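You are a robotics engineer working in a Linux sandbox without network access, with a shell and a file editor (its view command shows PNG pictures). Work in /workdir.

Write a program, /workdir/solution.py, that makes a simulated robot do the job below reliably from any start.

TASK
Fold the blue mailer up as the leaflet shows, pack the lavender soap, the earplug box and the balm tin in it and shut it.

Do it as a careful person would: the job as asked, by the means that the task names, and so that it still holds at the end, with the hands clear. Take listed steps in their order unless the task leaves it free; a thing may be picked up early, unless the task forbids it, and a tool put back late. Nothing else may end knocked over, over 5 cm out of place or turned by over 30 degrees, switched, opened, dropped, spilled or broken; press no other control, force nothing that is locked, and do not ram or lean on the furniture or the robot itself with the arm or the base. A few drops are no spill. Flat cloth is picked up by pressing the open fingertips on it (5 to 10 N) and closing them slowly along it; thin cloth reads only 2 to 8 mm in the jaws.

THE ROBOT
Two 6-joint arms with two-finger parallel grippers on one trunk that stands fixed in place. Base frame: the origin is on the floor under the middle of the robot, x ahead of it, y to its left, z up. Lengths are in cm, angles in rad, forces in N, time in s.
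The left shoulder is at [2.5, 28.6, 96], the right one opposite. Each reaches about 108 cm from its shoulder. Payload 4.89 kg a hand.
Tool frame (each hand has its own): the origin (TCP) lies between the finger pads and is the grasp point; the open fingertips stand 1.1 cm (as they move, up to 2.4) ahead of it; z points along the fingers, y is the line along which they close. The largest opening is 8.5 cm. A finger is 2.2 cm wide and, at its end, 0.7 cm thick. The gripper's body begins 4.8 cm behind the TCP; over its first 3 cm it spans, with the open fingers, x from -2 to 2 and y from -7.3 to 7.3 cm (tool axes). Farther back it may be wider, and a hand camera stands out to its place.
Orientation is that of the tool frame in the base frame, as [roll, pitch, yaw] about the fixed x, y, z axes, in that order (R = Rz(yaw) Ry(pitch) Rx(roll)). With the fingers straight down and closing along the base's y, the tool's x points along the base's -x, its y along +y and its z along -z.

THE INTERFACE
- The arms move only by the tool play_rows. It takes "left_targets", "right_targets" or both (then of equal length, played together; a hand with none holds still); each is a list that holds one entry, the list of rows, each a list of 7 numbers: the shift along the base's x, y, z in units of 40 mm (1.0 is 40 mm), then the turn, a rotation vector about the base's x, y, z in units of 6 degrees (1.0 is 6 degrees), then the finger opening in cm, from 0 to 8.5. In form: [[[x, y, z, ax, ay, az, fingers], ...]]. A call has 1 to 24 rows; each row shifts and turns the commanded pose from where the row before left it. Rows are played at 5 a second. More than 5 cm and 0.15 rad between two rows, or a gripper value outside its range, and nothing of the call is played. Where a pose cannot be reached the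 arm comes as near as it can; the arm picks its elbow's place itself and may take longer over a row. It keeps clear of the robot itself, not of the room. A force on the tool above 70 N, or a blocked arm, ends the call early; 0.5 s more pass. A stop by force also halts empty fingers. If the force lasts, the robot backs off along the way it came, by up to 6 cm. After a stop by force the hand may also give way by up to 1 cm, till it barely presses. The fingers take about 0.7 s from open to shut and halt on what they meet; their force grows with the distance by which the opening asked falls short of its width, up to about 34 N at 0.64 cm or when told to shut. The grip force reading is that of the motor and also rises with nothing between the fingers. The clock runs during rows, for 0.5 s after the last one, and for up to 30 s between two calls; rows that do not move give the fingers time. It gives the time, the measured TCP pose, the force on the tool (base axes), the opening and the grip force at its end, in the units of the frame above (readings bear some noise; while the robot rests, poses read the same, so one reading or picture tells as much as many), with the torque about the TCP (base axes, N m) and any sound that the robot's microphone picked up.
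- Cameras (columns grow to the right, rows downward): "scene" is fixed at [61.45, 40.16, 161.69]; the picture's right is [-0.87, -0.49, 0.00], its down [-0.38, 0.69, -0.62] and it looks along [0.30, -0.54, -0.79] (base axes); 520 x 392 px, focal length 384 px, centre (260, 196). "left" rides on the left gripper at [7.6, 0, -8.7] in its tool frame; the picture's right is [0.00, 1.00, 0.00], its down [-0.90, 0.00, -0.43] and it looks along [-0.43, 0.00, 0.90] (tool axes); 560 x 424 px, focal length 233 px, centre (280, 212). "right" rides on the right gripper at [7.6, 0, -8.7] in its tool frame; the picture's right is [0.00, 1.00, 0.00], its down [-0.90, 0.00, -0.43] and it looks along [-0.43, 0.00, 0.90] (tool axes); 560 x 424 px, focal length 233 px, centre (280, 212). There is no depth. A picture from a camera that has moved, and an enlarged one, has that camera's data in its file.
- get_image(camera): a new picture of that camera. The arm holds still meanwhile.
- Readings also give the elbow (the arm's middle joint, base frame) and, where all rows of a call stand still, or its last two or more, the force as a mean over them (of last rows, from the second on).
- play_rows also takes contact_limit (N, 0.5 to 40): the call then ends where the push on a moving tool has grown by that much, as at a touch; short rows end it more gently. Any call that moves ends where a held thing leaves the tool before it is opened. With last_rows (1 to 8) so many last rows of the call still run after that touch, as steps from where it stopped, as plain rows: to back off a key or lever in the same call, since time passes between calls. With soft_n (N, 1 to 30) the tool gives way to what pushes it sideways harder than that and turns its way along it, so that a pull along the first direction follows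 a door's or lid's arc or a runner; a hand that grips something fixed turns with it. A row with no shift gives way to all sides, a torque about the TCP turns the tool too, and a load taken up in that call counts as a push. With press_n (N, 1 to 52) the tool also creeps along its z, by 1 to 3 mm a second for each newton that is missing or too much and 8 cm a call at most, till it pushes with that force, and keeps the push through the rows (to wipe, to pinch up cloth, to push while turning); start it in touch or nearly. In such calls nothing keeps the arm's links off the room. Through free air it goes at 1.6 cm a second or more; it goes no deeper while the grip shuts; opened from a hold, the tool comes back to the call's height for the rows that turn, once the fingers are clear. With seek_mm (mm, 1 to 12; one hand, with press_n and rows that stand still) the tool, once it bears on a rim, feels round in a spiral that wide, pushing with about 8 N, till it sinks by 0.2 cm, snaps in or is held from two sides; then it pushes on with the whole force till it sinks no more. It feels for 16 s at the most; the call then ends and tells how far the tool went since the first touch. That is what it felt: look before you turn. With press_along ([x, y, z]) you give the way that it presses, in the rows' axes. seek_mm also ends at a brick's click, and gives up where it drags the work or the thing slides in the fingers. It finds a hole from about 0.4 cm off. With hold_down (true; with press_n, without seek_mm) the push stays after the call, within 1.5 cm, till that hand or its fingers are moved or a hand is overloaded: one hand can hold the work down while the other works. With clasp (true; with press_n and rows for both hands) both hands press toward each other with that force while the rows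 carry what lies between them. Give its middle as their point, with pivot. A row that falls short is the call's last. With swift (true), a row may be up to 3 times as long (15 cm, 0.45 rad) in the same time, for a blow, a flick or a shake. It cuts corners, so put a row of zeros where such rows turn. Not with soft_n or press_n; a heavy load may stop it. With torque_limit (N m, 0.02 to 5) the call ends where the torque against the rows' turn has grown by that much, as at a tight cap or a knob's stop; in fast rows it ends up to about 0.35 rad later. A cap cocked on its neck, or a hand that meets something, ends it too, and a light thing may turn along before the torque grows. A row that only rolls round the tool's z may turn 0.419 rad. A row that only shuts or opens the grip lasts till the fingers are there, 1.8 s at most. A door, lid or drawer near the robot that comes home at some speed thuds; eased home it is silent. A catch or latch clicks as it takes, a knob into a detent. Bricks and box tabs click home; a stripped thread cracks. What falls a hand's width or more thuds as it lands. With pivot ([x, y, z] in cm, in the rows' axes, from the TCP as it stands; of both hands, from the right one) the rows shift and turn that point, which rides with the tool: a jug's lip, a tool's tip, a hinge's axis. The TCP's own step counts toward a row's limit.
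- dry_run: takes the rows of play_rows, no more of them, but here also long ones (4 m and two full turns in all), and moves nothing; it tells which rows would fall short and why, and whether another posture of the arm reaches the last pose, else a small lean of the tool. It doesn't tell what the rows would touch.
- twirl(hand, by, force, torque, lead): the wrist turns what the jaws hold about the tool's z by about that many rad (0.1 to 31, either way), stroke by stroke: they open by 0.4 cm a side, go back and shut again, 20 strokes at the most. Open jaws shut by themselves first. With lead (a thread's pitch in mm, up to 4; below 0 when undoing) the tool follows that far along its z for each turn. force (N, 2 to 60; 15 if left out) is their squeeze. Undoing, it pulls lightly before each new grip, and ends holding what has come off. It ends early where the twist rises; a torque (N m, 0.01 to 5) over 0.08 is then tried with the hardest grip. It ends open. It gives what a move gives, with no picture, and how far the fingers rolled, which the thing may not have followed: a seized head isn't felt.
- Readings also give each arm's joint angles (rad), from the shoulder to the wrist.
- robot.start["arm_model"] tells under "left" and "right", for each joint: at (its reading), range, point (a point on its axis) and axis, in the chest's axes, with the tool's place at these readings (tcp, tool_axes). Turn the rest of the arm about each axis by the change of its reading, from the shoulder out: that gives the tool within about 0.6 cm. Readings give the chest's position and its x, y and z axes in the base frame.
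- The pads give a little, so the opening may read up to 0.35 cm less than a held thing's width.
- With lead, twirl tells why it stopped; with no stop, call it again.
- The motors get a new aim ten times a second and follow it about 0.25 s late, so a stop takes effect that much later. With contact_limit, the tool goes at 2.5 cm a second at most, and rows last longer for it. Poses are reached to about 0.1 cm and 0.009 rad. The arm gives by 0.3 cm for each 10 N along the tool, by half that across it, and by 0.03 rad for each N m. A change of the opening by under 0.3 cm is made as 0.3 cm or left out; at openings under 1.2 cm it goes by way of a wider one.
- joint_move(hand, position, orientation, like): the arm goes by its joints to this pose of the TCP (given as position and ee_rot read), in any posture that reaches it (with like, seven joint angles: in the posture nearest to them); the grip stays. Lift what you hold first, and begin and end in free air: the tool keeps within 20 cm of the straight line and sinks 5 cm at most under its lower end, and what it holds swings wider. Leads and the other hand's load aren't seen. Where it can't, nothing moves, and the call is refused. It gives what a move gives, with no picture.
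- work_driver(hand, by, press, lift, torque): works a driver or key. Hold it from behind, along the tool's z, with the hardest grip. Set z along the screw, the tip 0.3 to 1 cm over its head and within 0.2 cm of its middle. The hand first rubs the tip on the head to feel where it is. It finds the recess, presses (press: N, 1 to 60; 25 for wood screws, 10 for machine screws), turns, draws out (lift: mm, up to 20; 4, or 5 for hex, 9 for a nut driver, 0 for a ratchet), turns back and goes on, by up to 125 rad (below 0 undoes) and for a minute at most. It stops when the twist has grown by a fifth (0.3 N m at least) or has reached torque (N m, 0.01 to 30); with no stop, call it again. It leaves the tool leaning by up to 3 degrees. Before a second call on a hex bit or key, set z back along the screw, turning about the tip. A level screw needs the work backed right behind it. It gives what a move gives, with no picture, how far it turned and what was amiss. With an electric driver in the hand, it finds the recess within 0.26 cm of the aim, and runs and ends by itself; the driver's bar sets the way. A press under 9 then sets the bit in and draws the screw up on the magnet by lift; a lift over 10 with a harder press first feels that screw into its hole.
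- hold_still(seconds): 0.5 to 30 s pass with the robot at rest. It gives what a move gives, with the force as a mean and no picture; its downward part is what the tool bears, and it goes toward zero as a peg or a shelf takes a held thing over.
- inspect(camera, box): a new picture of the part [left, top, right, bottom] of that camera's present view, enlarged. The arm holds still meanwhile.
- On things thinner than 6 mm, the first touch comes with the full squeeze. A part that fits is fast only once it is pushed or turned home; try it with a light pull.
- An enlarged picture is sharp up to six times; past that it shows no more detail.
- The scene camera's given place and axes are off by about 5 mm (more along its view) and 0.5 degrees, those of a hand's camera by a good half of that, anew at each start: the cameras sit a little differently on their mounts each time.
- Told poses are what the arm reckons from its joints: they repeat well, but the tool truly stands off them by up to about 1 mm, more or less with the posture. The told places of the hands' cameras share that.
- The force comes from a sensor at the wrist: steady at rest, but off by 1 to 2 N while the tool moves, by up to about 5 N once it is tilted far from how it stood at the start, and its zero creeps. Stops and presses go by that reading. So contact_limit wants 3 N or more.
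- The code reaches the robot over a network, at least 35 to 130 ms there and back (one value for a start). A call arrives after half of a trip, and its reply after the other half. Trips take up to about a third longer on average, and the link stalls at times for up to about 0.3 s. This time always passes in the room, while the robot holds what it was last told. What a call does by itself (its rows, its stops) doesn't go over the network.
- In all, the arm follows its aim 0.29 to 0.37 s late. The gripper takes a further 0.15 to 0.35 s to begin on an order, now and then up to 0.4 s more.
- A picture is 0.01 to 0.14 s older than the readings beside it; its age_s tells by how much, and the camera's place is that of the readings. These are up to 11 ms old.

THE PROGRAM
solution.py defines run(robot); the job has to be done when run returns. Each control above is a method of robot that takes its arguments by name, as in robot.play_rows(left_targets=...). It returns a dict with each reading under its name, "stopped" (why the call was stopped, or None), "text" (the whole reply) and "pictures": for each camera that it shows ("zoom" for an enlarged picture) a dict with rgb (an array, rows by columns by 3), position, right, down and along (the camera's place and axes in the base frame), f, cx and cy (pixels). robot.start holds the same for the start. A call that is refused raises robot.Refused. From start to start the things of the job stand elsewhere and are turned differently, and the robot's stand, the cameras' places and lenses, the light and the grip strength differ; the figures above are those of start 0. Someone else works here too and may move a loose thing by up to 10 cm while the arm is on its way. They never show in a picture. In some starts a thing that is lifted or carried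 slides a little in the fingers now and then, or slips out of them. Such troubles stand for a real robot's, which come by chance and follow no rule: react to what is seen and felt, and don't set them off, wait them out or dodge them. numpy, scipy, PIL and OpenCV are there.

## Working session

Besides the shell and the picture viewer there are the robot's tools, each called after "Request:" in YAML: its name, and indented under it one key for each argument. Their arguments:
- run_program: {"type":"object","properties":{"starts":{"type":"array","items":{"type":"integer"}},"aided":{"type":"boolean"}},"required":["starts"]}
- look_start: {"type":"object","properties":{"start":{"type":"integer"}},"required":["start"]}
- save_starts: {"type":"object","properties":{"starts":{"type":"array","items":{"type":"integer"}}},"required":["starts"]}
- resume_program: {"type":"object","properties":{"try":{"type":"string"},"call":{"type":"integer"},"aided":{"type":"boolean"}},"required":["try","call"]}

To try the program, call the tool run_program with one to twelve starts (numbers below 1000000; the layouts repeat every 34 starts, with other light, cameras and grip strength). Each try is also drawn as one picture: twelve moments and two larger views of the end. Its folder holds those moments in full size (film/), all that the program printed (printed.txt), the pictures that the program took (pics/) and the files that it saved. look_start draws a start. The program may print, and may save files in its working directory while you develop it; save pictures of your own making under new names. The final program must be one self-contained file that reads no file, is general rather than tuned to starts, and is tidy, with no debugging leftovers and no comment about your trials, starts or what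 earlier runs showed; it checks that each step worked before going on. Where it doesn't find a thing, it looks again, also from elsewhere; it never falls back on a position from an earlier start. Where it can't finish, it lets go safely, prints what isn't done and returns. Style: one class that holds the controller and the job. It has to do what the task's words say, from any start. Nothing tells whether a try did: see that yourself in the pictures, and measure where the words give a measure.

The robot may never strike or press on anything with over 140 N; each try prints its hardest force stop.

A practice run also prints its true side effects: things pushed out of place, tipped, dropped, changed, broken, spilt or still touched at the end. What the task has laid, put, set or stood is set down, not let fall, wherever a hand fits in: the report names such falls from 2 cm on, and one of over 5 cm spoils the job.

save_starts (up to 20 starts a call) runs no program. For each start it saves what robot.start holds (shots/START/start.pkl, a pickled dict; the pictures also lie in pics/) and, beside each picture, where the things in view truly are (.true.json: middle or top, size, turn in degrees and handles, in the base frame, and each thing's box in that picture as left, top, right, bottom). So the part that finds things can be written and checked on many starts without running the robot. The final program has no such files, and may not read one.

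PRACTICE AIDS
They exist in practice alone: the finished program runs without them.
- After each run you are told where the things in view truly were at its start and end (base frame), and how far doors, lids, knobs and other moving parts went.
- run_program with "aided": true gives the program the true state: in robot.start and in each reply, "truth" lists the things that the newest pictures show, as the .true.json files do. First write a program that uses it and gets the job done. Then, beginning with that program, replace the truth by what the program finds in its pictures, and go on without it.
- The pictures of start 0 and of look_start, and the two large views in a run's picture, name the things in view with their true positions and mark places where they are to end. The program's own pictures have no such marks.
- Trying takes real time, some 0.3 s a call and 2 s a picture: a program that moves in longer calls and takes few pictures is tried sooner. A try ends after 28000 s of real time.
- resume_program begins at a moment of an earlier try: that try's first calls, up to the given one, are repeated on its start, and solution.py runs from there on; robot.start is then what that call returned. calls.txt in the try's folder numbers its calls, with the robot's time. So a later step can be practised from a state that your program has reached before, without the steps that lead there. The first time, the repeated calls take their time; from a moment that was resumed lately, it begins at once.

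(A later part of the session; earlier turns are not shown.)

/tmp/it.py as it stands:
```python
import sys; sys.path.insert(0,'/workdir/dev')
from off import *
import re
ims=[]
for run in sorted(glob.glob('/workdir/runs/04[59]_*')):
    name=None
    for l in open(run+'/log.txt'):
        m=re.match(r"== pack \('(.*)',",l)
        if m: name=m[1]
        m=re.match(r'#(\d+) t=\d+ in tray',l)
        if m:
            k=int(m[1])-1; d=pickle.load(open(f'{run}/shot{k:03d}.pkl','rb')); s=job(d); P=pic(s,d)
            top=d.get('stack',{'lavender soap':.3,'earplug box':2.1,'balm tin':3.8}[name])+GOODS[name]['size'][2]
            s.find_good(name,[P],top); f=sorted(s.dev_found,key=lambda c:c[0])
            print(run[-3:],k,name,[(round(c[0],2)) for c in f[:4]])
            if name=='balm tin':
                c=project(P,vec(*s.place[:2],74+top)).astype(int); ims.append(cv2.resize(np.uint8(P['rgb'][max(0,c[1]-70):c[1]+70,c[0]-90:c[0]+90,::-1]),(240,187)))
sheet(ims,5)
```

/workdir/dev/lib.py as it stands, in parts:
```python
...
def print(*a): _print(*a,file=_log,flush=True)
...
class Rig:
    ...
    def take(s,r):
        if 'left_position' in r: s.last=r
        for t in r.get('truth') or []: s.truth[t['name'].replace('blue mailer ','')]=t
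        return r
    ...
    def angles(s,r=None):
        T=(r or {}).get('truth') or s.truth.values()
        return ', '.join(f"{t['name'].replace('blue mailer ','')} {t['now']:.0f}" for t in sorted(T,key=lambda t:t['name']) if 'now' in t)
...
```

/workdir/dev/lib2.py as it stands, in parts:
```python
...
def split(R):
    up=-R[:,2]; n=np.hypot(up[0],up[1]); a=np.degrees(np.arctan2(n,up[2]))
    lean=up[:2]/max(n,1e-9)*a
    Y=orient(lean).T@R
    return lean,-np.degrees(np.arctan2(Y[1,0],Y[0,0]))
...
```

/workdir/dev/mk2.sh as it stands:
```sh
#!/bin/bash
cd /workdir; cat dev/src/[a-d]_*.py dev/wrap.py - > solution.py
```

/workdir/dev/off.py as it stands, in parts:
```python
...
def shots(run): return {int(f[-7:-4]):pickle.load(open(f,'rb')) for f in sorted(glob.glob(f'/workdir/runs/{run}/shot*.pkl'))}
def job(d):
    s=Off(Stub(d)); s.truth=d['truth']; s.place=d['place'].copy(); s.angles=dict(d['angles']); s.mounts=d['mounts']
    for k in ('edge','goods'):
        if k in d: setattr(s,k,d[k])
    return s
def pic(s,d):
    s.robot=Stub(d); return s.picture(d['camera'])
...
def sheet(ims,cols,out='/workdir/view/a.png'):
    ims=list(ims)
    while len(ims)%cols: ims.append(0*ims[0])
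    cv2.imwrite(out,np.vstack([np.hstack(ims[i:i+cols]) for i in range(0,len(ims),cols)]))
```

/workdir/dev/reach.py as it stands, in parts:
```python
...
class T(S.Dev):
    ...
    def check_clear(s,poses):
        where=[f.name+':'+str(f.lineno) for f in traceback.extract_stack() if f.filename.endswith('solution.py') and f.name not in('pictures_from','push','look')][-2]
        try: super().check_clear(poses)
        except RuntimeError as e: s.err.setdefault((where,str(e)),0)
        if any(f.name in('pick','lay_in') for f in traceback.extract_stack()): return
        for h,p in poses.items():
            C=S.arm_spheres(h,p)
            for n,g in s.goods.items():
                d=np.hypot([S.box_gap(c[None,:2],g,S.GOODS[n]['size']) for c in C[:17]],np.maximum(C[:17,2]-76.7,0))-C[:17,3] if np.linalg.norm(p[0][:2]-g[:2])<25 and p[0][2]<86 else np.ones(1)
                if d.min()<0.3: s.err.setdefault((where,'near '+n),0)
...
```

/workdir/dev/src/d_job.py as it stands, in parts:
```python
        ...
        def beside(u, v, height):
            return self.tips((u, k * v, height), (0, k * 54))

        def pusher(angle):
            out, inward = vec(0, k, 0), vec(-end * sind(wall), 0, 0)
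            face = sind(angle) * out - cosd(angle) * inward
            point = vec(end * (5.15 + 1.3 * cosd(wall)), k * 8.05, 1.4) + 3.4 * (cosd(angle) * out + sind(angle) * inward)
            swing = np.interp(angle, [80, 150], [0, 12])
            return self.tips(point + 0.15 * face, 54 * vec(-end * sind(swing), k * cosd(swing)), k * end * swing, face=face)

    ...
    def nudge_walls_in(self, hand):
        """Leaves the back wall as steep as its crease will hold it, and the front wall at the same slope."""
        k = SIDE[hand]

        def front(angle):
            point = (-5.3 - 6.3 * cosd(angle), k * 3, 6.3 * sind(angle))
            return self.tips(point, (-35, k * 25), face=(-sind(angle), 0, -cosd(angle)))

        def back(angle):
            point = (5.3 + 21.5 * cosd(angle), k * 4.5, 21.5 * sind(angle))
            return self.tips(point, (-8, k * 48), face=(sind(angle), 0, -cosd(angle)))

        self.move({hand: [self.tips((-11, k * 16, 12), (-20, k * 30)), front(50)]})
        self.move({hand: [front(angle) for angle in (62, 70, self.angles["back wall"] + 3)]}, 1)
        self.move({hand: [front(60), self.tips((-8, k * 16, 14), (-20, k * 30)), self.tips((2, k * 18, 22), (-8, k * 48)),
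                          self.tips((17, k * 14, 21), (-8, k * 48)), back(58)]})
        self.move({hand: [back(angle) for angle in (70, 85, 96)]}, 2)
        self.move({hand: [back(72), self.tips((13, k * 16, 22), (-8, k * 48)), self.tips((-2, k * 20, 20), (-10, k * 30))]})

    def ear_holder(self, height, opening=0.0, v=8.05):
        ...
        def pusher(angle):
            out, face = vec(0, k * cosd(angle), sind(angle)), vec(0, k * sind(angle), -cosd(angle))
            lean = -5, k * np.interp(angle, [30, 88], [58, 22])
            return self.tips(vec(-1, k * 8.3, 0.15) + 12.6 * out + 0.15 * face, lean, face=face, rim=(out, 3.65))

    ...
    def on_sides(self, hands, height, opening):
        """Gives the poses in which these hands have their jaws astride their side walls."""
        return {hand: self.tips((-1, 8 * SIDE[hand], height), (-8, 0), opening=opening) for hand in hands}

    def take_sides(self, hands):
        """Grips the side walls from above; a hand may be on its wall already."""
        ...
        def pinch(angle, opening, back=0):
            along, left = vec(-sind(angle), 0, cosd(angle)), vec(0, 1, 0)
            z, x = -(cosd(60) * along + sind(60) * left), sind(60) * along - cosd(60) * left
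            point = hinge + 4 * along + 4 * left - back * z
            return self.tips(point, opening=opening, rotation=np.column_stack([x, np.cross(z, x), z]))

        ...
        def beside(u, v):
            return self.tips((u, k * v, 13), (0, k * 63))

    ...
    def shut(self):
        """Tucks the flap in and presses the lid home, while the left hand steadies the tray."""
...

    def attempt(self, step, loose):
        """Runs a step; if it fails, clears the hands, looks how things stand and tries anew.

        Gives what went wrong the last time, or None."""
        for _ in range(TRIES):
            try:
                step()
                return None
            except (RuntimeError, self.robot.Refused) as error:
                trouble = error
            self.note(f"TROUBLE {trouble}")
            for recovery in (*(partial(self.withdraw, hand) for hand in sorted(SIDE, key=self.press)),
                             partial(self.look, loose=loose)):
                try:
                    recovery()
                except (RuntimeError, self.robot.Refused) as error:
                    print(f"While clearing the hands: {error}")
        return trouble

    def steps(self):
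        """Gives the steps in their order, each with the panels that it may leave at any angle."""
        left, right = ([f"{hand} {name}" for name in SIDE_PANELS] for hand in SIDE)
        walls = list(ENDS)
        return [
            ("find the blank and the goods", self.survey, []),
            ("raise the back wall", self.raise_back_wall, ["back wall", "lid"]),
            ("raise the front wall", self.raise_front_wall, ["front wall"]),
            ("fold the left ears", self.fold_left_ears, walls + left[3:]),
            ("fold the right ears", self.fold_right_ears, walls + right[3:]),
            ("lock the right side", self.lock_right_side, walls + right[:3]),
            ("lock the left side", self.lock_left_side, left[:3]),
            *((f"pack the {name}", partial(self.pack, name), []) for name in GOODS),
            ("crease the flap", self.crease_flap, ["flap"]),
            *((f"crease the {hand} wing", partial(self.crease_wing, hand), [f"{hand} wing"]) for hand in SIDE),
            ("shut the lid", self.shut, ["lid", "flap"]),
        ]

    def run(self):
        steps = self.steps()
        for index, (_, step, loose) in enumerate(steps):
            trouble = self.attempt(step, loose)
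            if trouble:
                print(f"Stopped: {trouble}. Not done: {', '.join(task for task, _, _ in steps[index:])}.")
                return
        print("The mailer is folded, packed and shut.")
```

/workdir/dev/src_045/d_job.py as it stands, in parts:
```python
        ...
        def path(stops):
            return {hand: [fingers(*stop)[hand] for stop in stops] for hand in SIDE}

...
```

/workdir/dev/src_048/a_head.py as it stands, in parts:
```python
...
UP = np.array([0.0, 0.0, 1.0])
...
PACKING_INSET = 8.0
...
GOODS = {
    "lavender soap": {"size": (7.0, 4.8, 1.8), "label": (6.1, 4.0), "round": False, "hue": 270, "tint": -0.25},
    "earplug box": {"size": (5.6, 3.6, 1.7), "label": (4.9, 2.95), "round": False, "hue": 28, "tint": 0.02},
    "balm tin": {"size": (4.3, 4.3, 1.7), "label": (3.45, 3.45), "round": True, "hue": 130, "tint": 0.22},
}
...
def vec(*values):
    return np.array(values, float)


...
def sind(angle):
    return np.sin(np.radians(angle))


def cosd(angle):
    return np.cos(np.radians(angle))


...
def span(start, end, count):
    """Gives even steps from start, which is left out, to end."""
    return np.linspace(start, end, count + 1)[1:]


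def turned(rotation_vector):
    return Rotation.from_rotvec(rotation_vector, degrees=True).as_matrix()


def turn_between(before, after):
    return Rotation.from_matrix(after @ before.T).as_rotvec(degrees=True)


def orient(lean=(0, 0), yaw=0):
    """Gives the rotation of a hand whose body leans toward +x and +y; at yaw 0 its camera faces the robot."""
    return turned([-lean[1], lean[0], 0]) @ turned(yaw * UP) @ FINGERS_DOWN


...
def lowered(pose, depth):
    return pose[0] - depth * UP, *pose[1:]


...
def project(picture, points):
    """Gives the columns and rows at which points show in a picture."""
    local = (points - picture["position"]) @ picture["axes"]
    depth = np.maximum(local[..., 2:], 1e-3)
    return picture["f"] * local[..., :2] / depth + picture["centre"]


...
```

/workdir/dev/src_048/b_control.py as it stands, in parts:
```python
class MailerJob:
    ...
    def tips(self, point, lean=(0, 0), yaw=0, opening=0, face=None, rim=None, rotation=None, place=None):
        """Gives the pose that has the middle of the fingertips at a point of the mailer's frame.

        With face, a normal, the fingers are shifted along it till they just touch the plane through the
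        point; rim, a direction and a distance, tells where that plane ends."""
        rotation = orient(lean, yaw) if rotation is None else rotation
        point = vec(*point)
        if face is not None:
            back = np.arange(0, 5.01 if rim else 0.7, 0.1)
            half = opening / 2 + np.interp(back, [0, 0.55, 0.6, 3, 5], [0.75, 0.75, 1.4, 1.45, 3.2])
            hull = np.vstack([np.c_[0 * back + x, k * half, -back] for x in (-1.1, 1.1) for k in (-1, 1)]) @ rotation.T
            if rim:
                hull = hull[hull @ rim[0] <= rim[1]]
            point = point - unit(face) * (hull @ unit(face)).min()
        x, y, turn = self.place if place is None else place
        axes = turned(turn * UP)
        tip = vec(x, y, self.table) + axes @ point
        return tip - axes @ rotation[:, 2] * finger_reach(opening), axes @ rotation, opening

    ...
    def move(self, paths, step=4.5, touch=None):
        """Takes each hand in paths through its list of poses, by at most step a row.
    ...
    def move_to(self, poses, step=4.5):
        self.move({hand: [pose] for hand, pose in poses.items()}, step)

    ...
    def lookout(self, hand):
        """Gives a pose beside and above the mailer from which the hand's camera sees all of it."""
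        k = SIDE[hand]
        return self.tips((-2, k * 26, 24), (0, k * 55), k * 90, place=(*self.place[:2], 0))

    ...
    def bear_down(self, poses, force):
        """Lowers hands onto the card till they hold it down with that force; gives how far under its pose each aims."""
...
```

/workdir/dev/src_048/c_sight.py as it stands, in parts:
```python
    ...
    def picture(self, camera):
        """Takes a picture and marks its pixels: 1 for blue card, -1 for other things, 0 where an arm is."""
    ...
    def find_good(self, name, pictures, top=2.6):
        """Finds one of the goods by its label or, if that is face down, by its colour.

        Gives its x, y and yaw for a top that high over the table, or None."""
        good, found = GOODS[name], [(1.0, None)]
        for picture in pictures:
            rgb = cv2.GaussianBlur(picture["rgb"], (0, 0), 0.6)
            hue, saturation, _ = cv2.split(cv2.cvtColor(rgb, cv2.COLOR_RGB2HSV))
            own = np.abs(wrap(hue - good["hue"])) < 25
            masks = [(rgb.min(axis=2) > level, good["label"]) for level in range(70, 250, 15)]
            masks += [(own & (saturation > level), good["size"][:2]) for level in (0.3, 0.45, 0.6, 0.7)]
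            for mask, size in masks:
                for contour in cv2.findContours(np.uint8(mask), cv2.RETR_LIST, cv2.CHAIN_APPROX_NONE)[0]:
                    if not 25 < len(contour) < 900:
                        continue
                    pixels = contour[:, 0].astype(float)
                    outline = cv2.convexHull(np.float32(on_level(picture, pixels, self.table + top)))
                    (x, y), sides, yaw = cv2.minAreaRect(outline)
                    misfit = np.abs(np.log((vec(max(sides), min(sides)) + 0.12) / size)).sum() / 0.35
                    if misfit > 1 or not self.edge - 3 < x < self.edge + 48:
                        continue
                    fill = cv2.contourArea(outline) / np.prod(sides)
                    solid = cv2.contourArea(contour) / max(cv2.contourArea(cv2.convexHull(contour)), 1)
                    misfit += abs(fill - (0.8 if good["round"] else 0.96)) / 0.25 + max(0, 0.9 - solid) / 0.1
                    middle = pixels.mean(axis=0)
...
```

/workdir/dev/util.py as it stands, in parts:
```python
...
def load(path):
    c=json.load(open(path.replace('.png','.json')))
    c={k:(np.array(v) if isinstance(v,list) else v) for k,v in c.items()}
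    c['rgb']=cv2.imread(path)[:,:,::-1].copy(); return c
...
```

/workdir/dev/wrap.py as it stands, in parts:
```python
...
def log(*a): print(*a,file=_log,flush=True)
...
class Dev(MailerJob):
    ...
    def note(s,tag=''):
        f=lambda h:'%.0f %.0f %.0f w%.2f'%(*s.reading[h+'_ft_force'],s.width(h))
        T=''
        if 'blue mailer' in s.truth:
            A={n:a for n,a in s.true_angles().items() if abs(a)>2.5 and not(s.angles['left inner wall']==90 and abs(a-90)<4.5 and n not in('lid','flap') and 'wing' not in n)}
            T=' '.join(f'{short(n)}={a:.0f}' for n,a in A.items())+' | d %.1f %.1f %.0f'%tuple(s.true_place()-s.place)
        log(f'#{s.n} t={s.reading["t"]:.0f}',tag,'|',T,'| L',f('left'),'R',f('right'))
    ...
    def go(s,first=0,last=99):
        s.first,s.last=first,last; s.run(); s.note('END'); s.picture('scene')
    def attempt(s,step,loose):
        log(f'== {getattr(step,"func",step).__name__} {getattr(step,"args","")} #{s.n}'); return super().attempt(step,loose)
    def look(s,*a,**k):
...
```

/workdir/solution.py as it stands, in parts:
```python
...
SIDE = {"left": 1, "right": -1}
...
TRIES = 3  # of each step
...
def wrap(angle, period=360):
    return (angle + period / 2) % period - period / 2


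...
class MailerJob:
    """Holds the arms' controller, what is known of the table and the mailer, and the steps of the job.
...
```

View /workdir/view/a.png

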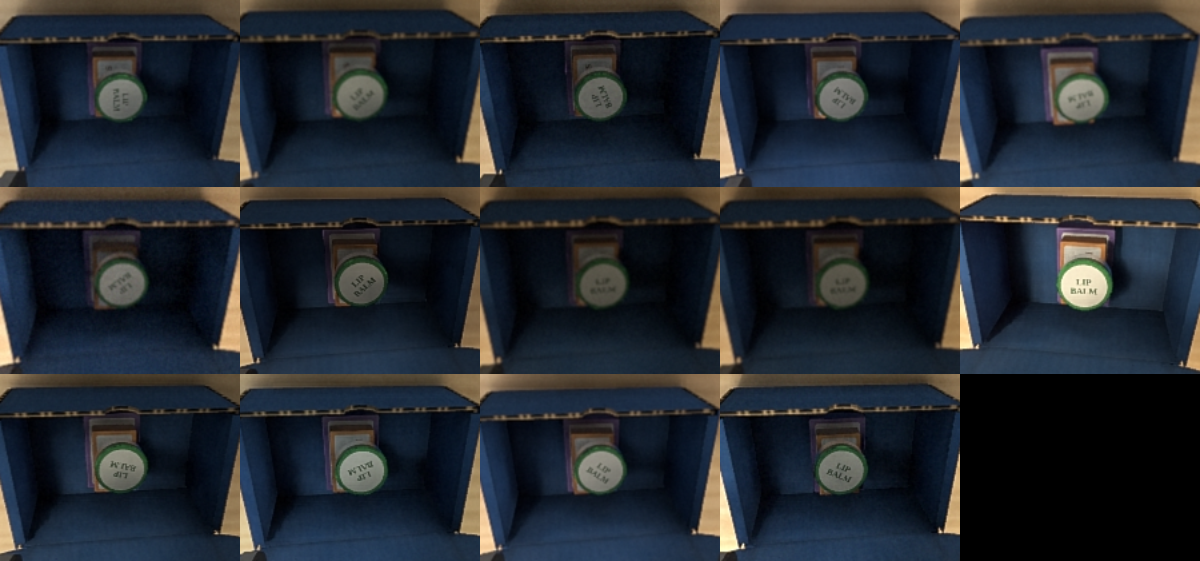

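```bash
cd /workdir; sed -i 's/for level in range(70, 250, 15)\]/for level in np.geomspace(30, 240, 20)]/' dev/src/c_sight.py; echo 'def run(robot): Dev(robot).go()' | dev/mk2.sh; python3 /tmp/it.py | sed 's/np.float64//g' | grep balm; cat > /tmp/fg.py <<'E'
import sys; sys.path.insert(0,'/workdir/dev')
from off import *
import time
# false positives / misses of find_good on every hand picture before packing
tot=bad=0
for run in sorted(glob.glob('/workdir/runs/04[259]_*')):
    D=shots(os.path.basename(run)); T0=None
    last=[d for d in D.values() if d.get('edge')]
    if not last: continue
    for k,d in D.items():
        if d['camera']=='scene' or k>16: continue
        s=job(d); s.edge=last[0]['edge']; s.mounts=last[0]['mounts']; P=pic(s,d)
        for n in GOODS:
            g=s.find_good(n,[P]); t=last[0]['truth'].get(n)
            if g is None or t is None: continue
            tot+=1; e=np.linalg.norm(g[:2]-t['centre'][:2])
            if e>1.5: bad+=1; print(run[-3:],k,n,'off %.1f'%e,'misfit %.2f'%min(c[0] for c in s.dev_found))
print(tot,bad)
E
time python3 /tmp/fg.py
```

```text
212 226 balm tin [(0.21), (0.33), (0.39), (0.44)]
216 244 balm tin [(0.28), (0.29), (0.49), (0.51)]
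217 227 balm tin [(0.16), (0.27), (0.29), (0.36)]
218 208 balm tin [(0.12), (0.3), (0.41), (0.48)]
220 271 balm tin [(0.23), (0.29), (0.41), (0.49)]
221 221 balm tin [(0.19), (0.31), (0.38), (0.49)]
222 204 balm tin [(0.18), (0.27), (0.36), (0.46)]
223 215 balm tin [(0.12), (0.2), (0.41), (0.49)]
223 215 balm tin [(0.12), (0.2), (0.41), (0.49)]
223 221 balm tin [(0.17), (0.35), (0.46), (0.52)]
226 204 balm tin [(0.23), (0.41), (0.44), (0.45)]
228 216 balm tin [(0.24), (0.31), (0.37), (0.43)]
230 217 balm tin [(0.32), (0.32), (0.41), (0.5)]
231 216 balm tin [(0.25), (0.35), (0.36), (0.38)]
221 11 earplug box off 7.0 misfit 0.69
222 11 earplug box off 9.7 misfit 0.78
228 3 balm tin off 72.9 misfit 0.74
203 3
real	2m6.627s
user	2m5.060s
sys	0m2.735s
```

```bash
cd /workdir; cat > /tmp/fg2.py <<'E'
import sys; sys.path.insert(0,'/workdir/dev')
from off import *
import time
ims=[]
for run,k,n in (('045_start221',11,'earplug box'),('049_start222',11,'earplug box'),('049_start228',3,'balm tin')):
    D=shots(run); last=[d for d in D.values() if d.get('edge')]; d=D[k]
    s=job(d); s.edge=last[0]['edge']; s.mounts=last[0]['mounts']; P=pic(s,d)
    t=time.process_time(); g=s.find_good(n,[P]); print(time.process_time()-t, [(round(float(c[0]),2),c[1]) for c in sorted(s.dev_found,key=lambda c:c[0])[:4]], last[0]['truth'][n]['centre'])
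    im=np.uint8(P['rgb'][:,:,::-1]).copy(); c=project(P,vec(*g[:2],76.6)); cv2.circle(im,tuple(np.int32(c)),14,(0,0,255),1); ims.append(im)
sheet(ims,3)
E
python3 /tmp/fg2.py
```

```text
0.24596126299999999 [(0.69, array([84.41, 28.95, 42.65])), (0.87, array([84.48, 29.05, 41.22])), (1.0, None), (1.0, array([84.5 , 29.03, 40.84]))] [90.7, 25.9, 75.7]
0.2445451649999999 [(0.78, array([68.83, 28.87, -0.21])), (1.0, None), (2.58, array([ 74.88, -43.58, -88.09])), (3.75, array([ 78.93, -69.9 ,  -0.44]))] [75.4, 21.8, 75.7]
0.23114032100000004 [(0.74, array([ 87.91,  18.35, -40.87])), (0.88, array([87.98, 18.34, 47.11])), (0.97, array([ 87.88,  18.34, -42.84])), (1.0, None)] [91.6, -54.5, 75.7]
```

View /workdir/view/a.png

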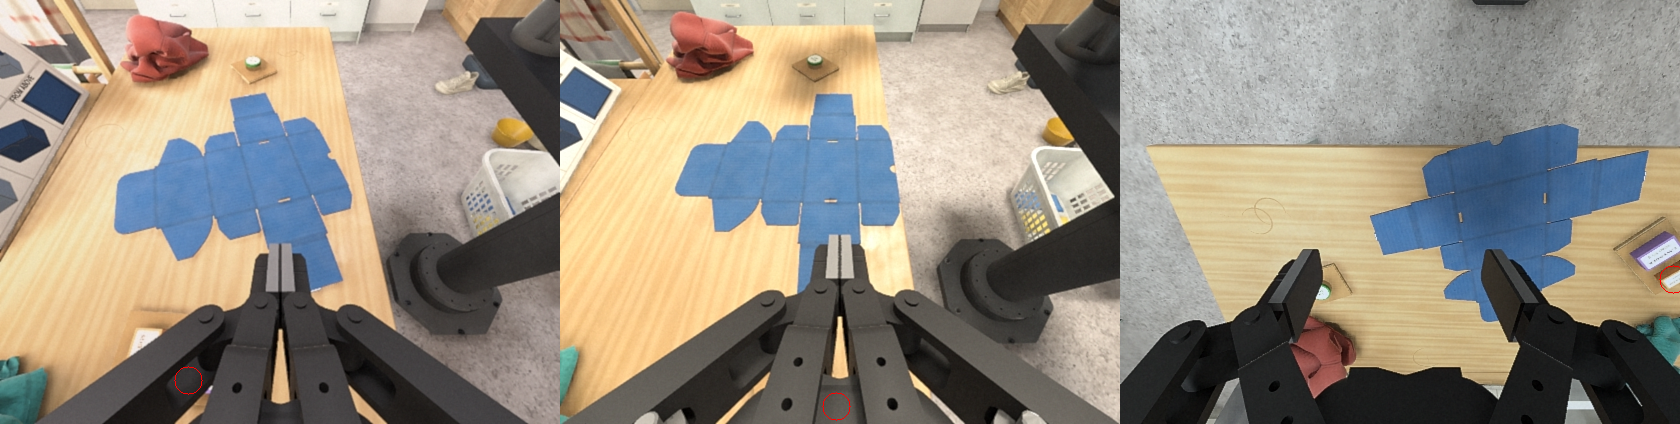

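```bash
cd /workdir; python3 - <<'E'
p='dev/src/c_sight.py'; s=open(p).read()
s=s.replace('''            masks = [(rgb.min(axis=2) > level, good["label"]) for level in np.geomspace(30, 240, 20)]
''','''            whiteness = rgb.min(axis=2)
            whiteness[(whiteness < 80) & (picture["free"] == 0)] = 0  # the arms' own parts
            masks = [(whiteness > level, good["label"]) for level in np.geomspace(30, 240, 20)]
''')
s=s.replace('''                    if not 25 < len(contour) < 900:
                        continue
                    pixels = contour[:, 0].astype(float)
''','''                    if not 25 < len(contour) < 900 or contour.min() == 0 or np.any(contour + 1 == mask.shape[::-1]):
                        continue
                    pixels = contour[:, 0].astype(float)
''')
open(p,'w').write(s)
E
echo 'def run(robot): Dev(robot).go()' | dev/mk2.sh; (python3 /tmp/it.py | sed 's/np.float64//g' | awk '{print $1,$2,$3,$5,$6}' | tr '\n' ';' > /tmp/o1.txt) & python3 /tmp/fg.py; wait; cat /tmp/o1.txt
```

```text
193 0
212 178 lavender [(0.07), (0.15),;212 202 earplug [(0.24), (0.36),;212 226 balm [(0.21), (0.33),;216 196 lavender [(0.16), (0.18),;216 220 earplug [(0.22), (0.31),;216 244 balm [(0.28), (0.29),;217 179 lavender [(0.2), (0.2),;217 203 earplug [(0.22), (0.31),;217 227 balm [(0.16), (0.27),;218 160 lavender [(0.15), (0.18),;218 184 earplug [(0.24), (0.32),;218 208 balm [(0.12), (0.3),;220 223 lavender [(0.18), (0.21),;220 247 earplug [(0.12), (0.2),;220 271 balm [(0.23), (0.29),;221 173 lavender [(0.13), (0.14),;221 197 earplug [(0.32), (0.42),;221 221 balm [(0.19), (0.31),;222 156 lavender [(0.21), (0.21),;222 180 earplug [(0.14), (0.27),;222 204 balm [(0.18), (0.27),;223 167 lavender [(0.17), (0.2),;223 191 earplug [(0.23), (0.25),;223 215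 balm [(0.12), (0.2),;223 215 balm [(0.12), (0.2),;223 221 balm [(0.17), (0.35),;226 156 lavender [(0.11), (0.15),;226 180 earplug [(0.17), (0.3),;226 204 balm [(0.23), (0.41),;228 168 lavender [(0.14), (0.18),;228 192 earplug [(0.25), (0.32),;228 216 balm [(0.24), (0.31),;230 169 lavender [(0.16), (0.19),;230 193 earplug [(0.11), (0.2),;230 217 balm [(0.32), (0.32),;231 168 lavender [(0.15), (0.16),;231 192 earplug [(0.24), (0.34),;231 216 balm [(0.25), (0.35),;
```

```bash
cd /workdir; cat > /tmp/mv.py <<'E'
import glob,pickle,os,numpy as np,re
for run in sorted(glob.glob('/workdir/runs/0[34]*_*')):
    fs=sorted(glob.glob(run+'/shot*.pkl'))
    if len(fs)<20: continue
    first={}; out=[]; lastm=None
    for f in fs:
        d=pickle.load(open(f,'rb')); T=d['truth']
        for n in ('lavender soap','earplug box','balm tin','long cork mat','small cork mat'):
            if n in T and 'centre' in T[n]:
                c=np.array(T[n]['centre'])
                if n in first and np.linalg.norm(c-first[n])>1 and abs(c[2]-first[n][2])<0.1: out.append((f[-7:-4],n,np.round(c-first[n],1).tolist()))
                first[n]=c
    print(os.path.basename(run),len(fs),out)
E
python3 /tmp/mv.py; grep -il "someone\|moved" runs/*/calls.txt runs/*/printed.txt 2>/dev/null | head
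```

```text
032_start21 53 []
032_start4 57 []
037_start10 75 []
037_start11 24 []
037_start23 67 []
037_start29 61 []
037_start33 66 []
037_start7 57 []
041_start11 57 []
041_start15 94 [('228', 'lavender soap', [1.9, 5.3, 0.0])]
041_start29 49 []
041_start7 65 []
042_start0 65 []
042_start25 65 []
042_start3 65 []
042_start45 55 []
042_start63 69 []
042_start9 65 []
044_start205 29 []
044_start206 25 []
044_start209 33 []
044_start210 33 []
044_start212 31 []
044_start216 47 []
045_start212 72 []
045_start216 76 []
045_start217 70 []
045_start218 62 []
045_start220 103 [('343', 'lavender soap', [1.1, -0.4, 0.0]), ('343', 'earplug box', [1.1, -0.4, 0.0]), ('343', 'balm tin', [1.1, -0.4, 0.0]), ('379', 'lavender soap', [1.1, 0.0, 0.0]), ('379', 'earplug box', [1.1, 0.0, 0.0])]
045_start221 69 []
049_start222 62 []
049_start223 67 []
049_start226 62 []
049_start228 66 []
049_start230 66 []
049_start231 66 []
runs/003_start20/printed.txt
runs/037_start29/printed.txt
```

```bash
cd /workdir; python3 - <<'E'
p='dev/src/d_job.py'; s=open(p).read()
old=s[s.index('    def attempt(self, step, loose):'):s.index('    def steps(self):')]
new='''    def attempt(self, task, step, loose):
        """Runs a step and tells whether it worked; if not, clears the hands, looks how things stand and tries anew."""
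        for _ in range(TRIES):
            try:
                step()
                return True
            except (RuntimeError, self.robot.Refused) as error:
                print(f"Couldn't {task}: {error}.")
                self.note(f"TROUBLE {error}")
            for recovery in (*(partial(self.withdraw, hand) for hand in sorted(SIDE, key=self.press)),
                             partial(self.look, loose=loose)):
                try:
                    recovery()
                except (RuntimeError, self.robot.Refused) as error:
                    print(f"While clearing the hands: {error}.")
        return False

'''
s=s.replace(old,new)
old=s[s.index('    def run(self):'):]
new='''    def run(self):
        steps = self.steps()
        for index, step in enumerate(steps):
            if not self.attempt(*step):
                print(f"Not done: {', '.join(task for task, _, _ in steps[index:])}.")
                return
        print("The mailer is folded, packed and shut.")
'''
s=s.replace(old,new)
open(p,'w').write(s)
p='dev/wrap.py'; s=open(p).read()
s=s.replace("def attempt(s,step,loose):","def attempt(s,task,step,loose):").replace("return super().attempt(step,loose)","return super().attempt(task,step,loose)")
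open(p,'w').write(s)
E
cat > dev/final.py <<'E'
"""builds the final solution.py from dev/src"""
import glob,re
s=''.join(open(f).read() for f in sorted(glob.glob('/workdir/dev/src/[a-d]_*.py')))
s=re.sub(r'(?m)^ +self\.(note|tab)\(.*\)\n','',s); s=re.sub(r'(?m)^ +self\.dev_found = .*\n','',s)
s+='\n\ndef run(robot):\n    MailerJob(robot).run()\n'
open('/workdir/solution.py','w').write(s); compile(s,'solution.py','exec')
for i,l in enumerate(s.split('\n'),1):
    if len(l)>120: print(i,len(l),l)
print(s.count('\n'),'lines')
E
python3 dev/final.py; python3 -m pyflakes solution.py 2>&1 | head; grep -n "note\|dev_\|\.tab(" solution.py
```

```text
165 125     """Gives the places of the arm's joints for a pose, the yaw that they add up to and whether the pose is in easy reach."""
191 121     body = [(0, -8.5, 4), (0, -12, 4.4), (0, -16, 4.4), (0, -20, 4.8), (8, -9.2, 2.2), (5, -11, 1.5), (-4.5, -10.5, 2.2)]
337 122                 turn = np.linalg.norm(turn_between(orient(a[3:5], a[5]), orient(*np.split(a + (b - a) / 10, [3, 5])[1:])))
658 122         return {hand: self.tips((0, k * aside, 28), (-3, k * 5), place=(x, self.place[1], 0)) for hand, k in SIDE.items()}
820 122             point = vec(end * (5.15 + 1.3 * cosd(wall)), k * 8.05, 1.4) + 3.4 * (cosd(angle) * out + sind(angle) * inward)
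822 124             return self.tips(point + 0.15 * face, 54 * vec(-end * sind(swing), k * cosd(swing)), k * end * swing, face=face)
848 122         self.move({hand: [front(60), self.tips((-8, k * 16, 14), (-20, k * 30)), self.tips((2, k * 18, 22), (-8, k * 48)),
851 124         self.move({hand: [back(72), self.tips((13, k * 16, 22), (-8, k * 48)), self.tips((-2, k * 20, 20), (-10, k * 30))]})
937 127         self.move({hand: [self.tips((-1, k * 26, 15), (-5, k * 55)), self.tips((-1, k * 25, 6), (-5, k * 58)), pusher(30)]}, 3)
1031 122         if abs(self.place[0] - self.edge - PACKING_INSET) > 2.5 or abs(self.place[2]) > 10 or not -31 < self.place[1] < 6:
1209 121         self.move({"left": [pinch(52, 3, 7), self.tips((-1, 12, 27), (0, 35), 20), self.tips((1, 1.5, 26), (0, 25))]}, 3)
1352 lines
python3.13: No module named pyflakes
```

```bash
cd /workdir; python3 - <<'E'
def edit(p,pairs):
    s=open(p).read()
    for a,b in pairs:
        assert s.count(a)==1,(p,a,s.count(a)); s=s.replace(a,b)
    open(p,'w').write(s)
edit('dev/src/a_head.py',[
('"""Gives the places of the arm\'s joints for a pose, the yaw that they add up to and whether the pose is in easy reach."""','"""Gives the places of the arm\'s joints for a pose, the yaw that they add up to and whether it is in easy reach."""'),
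('''    body = [(0, -8.5, 4), (0, -12, 4.4), (0, -16, 4.4), (0, -20, 4.8), (8, -9.2, 2.2), (5, -11, 1.5), (-4.5, -10.5, 2.2)]
''','''    body = [(0, -8.5, 4), (0, -12, 4.4), (0, -16, 4.4), (0, -20, 4.8),
            (8, -9.2, 2.2), (5, -11, 1.5), (-4.5, -10.5, 2.2)]
'''),
])
edit('dev/src/b_control.py',[
('''                turn = np.linalg.norm(turn_between(orient(a[3:5], a[5]), orient(*np.split(a + (b - a) / 10, [3, 5])[1:])))
                count = max(count, int(np.ceil(max(np.linalg.norm((b - a)[:3]) / step, 10 * turn / 7.3) - 1e-6)))
''','''                tenth = a + (b - a) / 10
                turn = 10 * np.linalg.norm(turn_between(orient(a[3:5], a[5]), orient(tenth[3:5], tenth[5])))
                count = max(count, int(np.ceil(max(np.linalg.norm((b - a)[:3]) / step, turn / 7.3) - 1e-6)))
'''),
])
edit('dev/src/c_sight.py',[
('''        return {hand: self.tips((0, k * aside, 28), (-3, k * 5), place=(x, self.place[1], 0)) for hand, k in SIDE.items()}
''','''        place = x, self.place[1], 0
        return {hand: self.tips((0, k * aside, 28), (-3, k * 5), place=place) for hand, k in SIDE.items()}
'''),
])
edit('dev/src/d_job.py',[
('''            point = vec(end * (5.15 + 1.3 * cosd(wall)), k * 8.05, 1.4) + 3.4 * (cosd(angle) * out + sind(angle) * inward)
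            swing = np.interp(angle, [80, 150], [0, 12])
            return self.tips(point + 0.15 * face, 54 * vec(-end * sind(swing), k * cosd(swing)), k * end * swing, face=face)
''','''            crease = vec(end * (5.15 + 1.3 * cosd(wall)), k * 8.05, 1.4)
            point = crease + 3.4 * (cosd(angle) * out + sind(angle) * inward) + 0.15 * face
            swing = np.interp(angle, [80, 150], [0, 12])
            return self.tips(point, 54 * vec(-end * sind(swing), k * cosd(swing)), k * end * swing, face=face)
'''),
('''        self.move({hand: [self.tips((-11, k * 16, 12), (-20, k * 30)), front(50)]})
        self.move({hand: [front(angle) for angle in (62, 70, self.angles["back wall"] + 3)]}, 1)
        self.move({hand: [front(60), self.tips((-8, k * 16, 14), (-20, k * 30)), self.tips((2, k * 18, 22), (-8, k * 48)),
                          self.tips((17, k * 14, 21), (-8, k * 48)), back(58)]})
        self.move({hand: [back(angle) for angle in (70, 85, 96)]}, 2)
        self.move({hand: [back(72), self.tips((13, k * 16, 22), (-8, k * 48)), self.tips((-2, k * 20, 20), (-10, k * 30))]})
''','''        def beside(u, v, height, lean=(-8, 48)):
            return self.tips((u, k * v, height), (lean[0], k * lean[1]))

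        self.move({hand: [beside(-11, 16, 12, (-20, 30)), front(50)]})
        self.move({hand: [front(angle) for angle in (62, 70, self.angles["back wall"] + 3)]}, 1)
        self.move({hand: [front(60), beside(-8, 16, 14, (-20, 30)), beside(2, 18, 22), beside(17, 14, 21), back(58)]})
        self.move({hand: [back(angle) for angle in (70, 85, 96)]}, 2)
        self.move({hand: [back(72), beside(13, 16, 22), beside(-2, 20, 20, (-10, 30))]})
'''),
('''        self.move({hand: [self.tips((-1, k * 26, 15), (-5, k * 55)), self.tips((-1, k * 25, 6), (-5, k * 58)), pusher(30)]}, 3)
''','''        way_in = [self.tips((-1, k * 26, 15), (-5, k * 55)), self.tips((-1, k * 25, 6), (-5, k * 58))]
        self.move({hand: [*way_in, pusher(30)]}, 3)
'''),
('''        if abs(self.place[0] - self.edge - PACKING_INSET) > 2.5 or abs(self.place[2]) > 10 or not -31 < self.place[1] < 6:
''','''        x, y, turn = self.place
        if abs(x - self.edge - PACKING_INSET) > 2.5 or not -31 < y < 6 or abs(turn) > 10:
'''),
('''        self.move({"left": [pinch(52, 3, 7), self.tips((-1, 12, 27), (0, 35), 20), self.tips((1, 1.5, 26), (0, 25))]}, 3)
''','''        over_flap = [self.tips((-1, 12, 27), (0, 35), 20), self.tips((1, 1.5, 26), (0, 25))]
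        self.move({"left": [pinch(52, 3, 7), *over_flap]}, 3)
'''),
])
E
python3 dev/final.py; cat > /tmp/unused.py <<'E'
import ast,re
src=open('/workdir/solution.py').read(); t=ast.parse(src)
names=set()
for n in ast.walk(t):
    if isinstance(n,(ast.FunctionDef,)): names.add(n.name)
    if isinstance(n,ast.Name) and isinstance(n.ctx,ast.Store): names.add(n.id)
    if isinstance(n,ast.alias): names.add((n.asname or n.name))
    if isinstance(n,ast.arg): names.add(n.arg)
    if isinstance(n,ast.Attribute) and isinstance(n.ctx,ast.Store): names.add(n.attr)
print([n for n in names if len(re.findall(r'\b'+re.escape(n)+r'\b',src))<2])
for f in ast.walk(t):
    if isinstance(f,ast.FunctionDef):
        st={n.id for n in ast.walk(f) if isinstance(n,ast.Name) and isinstance(n.ctx,ast.Store)}|{a.arg for a in f.args.args}
        ld={n.id for n in ast.walk(f) if isinstance(n,ast.Name) and isinstance(n.ctx,ast.Load)}
        if st-ld-{'_'}: print(f.name,st-ld-{'_'})
E
python3 /tmp/unused.py; echo 'def run(robot): Dev(robot).go()' | dev/mk2.sh; python3 dev/reach.py 1 11 29 33 | cut -c1-200; python3 dev/final.py
```

```text
1361 lines
['__init__']
1 57 fold -4 pack -4 l-84/10/5@12,35 l-84/10/4@4,34 r0/10/4@22,-26 t=588 []
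11 57 fold -33 pack -29 l-17/10/5@10,23 l-17/10/4@12,32 r0/10/4@9,-42 t=549 ['raised the tray has slipped from under the left hand']
29 57 fold -27 pack -29 l-30/10/5@21,21 l-30/10/4@25,28 r0/10/4@7,-42 t=584 []
33 62 fold -9 pack -16 l-19/10/7@25,25 l71/10/4@16,28 r0/10/4@19,-38 t=582 []
1361 lines
```

```bash
cd /workdir; cat > dev/inject.py <<'E'
class Inj(Dev):
    def shove_flat(s,way):
        def fingers(height, place):
            unturn = turned(-place[2] * UP)
            return {hand: s.tips((2, 12 * k, height), face=UP, rotation=unturn @ orient((-10, 20 * k)), place=place) for hand, k in SIDE.items()}
        old=s.place.copy(); end=old+way
        s.move_to(fingers(8,old)); s.move_to(fingers(1.2,old)); depths=s.bear_down(fingers(-0.3,old),10)
        stops=[fingers(-0.3,old+way*q) for q in span(0,1,10)]
        s.move({h:[lowered(p[h],depths[h]) for p in stops] for h in SIDE},2.5); s.move_to(fingers(6,end))
        s.move_to({h:s.lookout(h) for h in SIDE}); s.picture('scene'); s.note('SHOVED')
    def shove_tray(s,way):
        old=s.place.copy(); s.take_sides(SIDE); s.move_to(s.on_sides(SIDE,4.5,0),1)
        for q in span(0,1,4): s.place=old+way*q; s.move_to(s.on_sides(SIDE,4.5,0),1.5)
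        s.move_to(s.on_sides(SIDE,3.9,0),0.5); s.move({h:5*[p] for h,p in s.on_sides(SIDE,3.9,3).items()}); s.move_to(s.on_sides(SIDE,13,3))
        s.place=old; s.move_to({h:s.lookout(h) for h in SIDE}); s.picture('scene'); s.note('SHOVED')
    def attempt(s,task,step,loose):
        m=int(abs(s.robot.start['left_position'][0])*100)%2; k=1-2*m
        if task=='raise the back wall': s.place=s.place+(4,-7*k,9*k); log('inject mode',m)
        if task==('raise the front wall','fold the left ears')[m]: s.shove_flat(vec(7,5*k,10*k))
        if task.startswith('pack'):
            n=task[9:]; a=len(n)*77+m*150; s.goods[n]=s.goods[n]+(7*cosd(a),7*sind(a),25)
        if task==('crease the flap','pack the earplug box')[m]: s.shove_tray(vec(6,-5*k,14*k))
        return super().attempt(task,step,loose)
def run(robot): Inj(robot).go()
E
dev/mk2.sh < dev/inject.py
```

```text
(no output)
```

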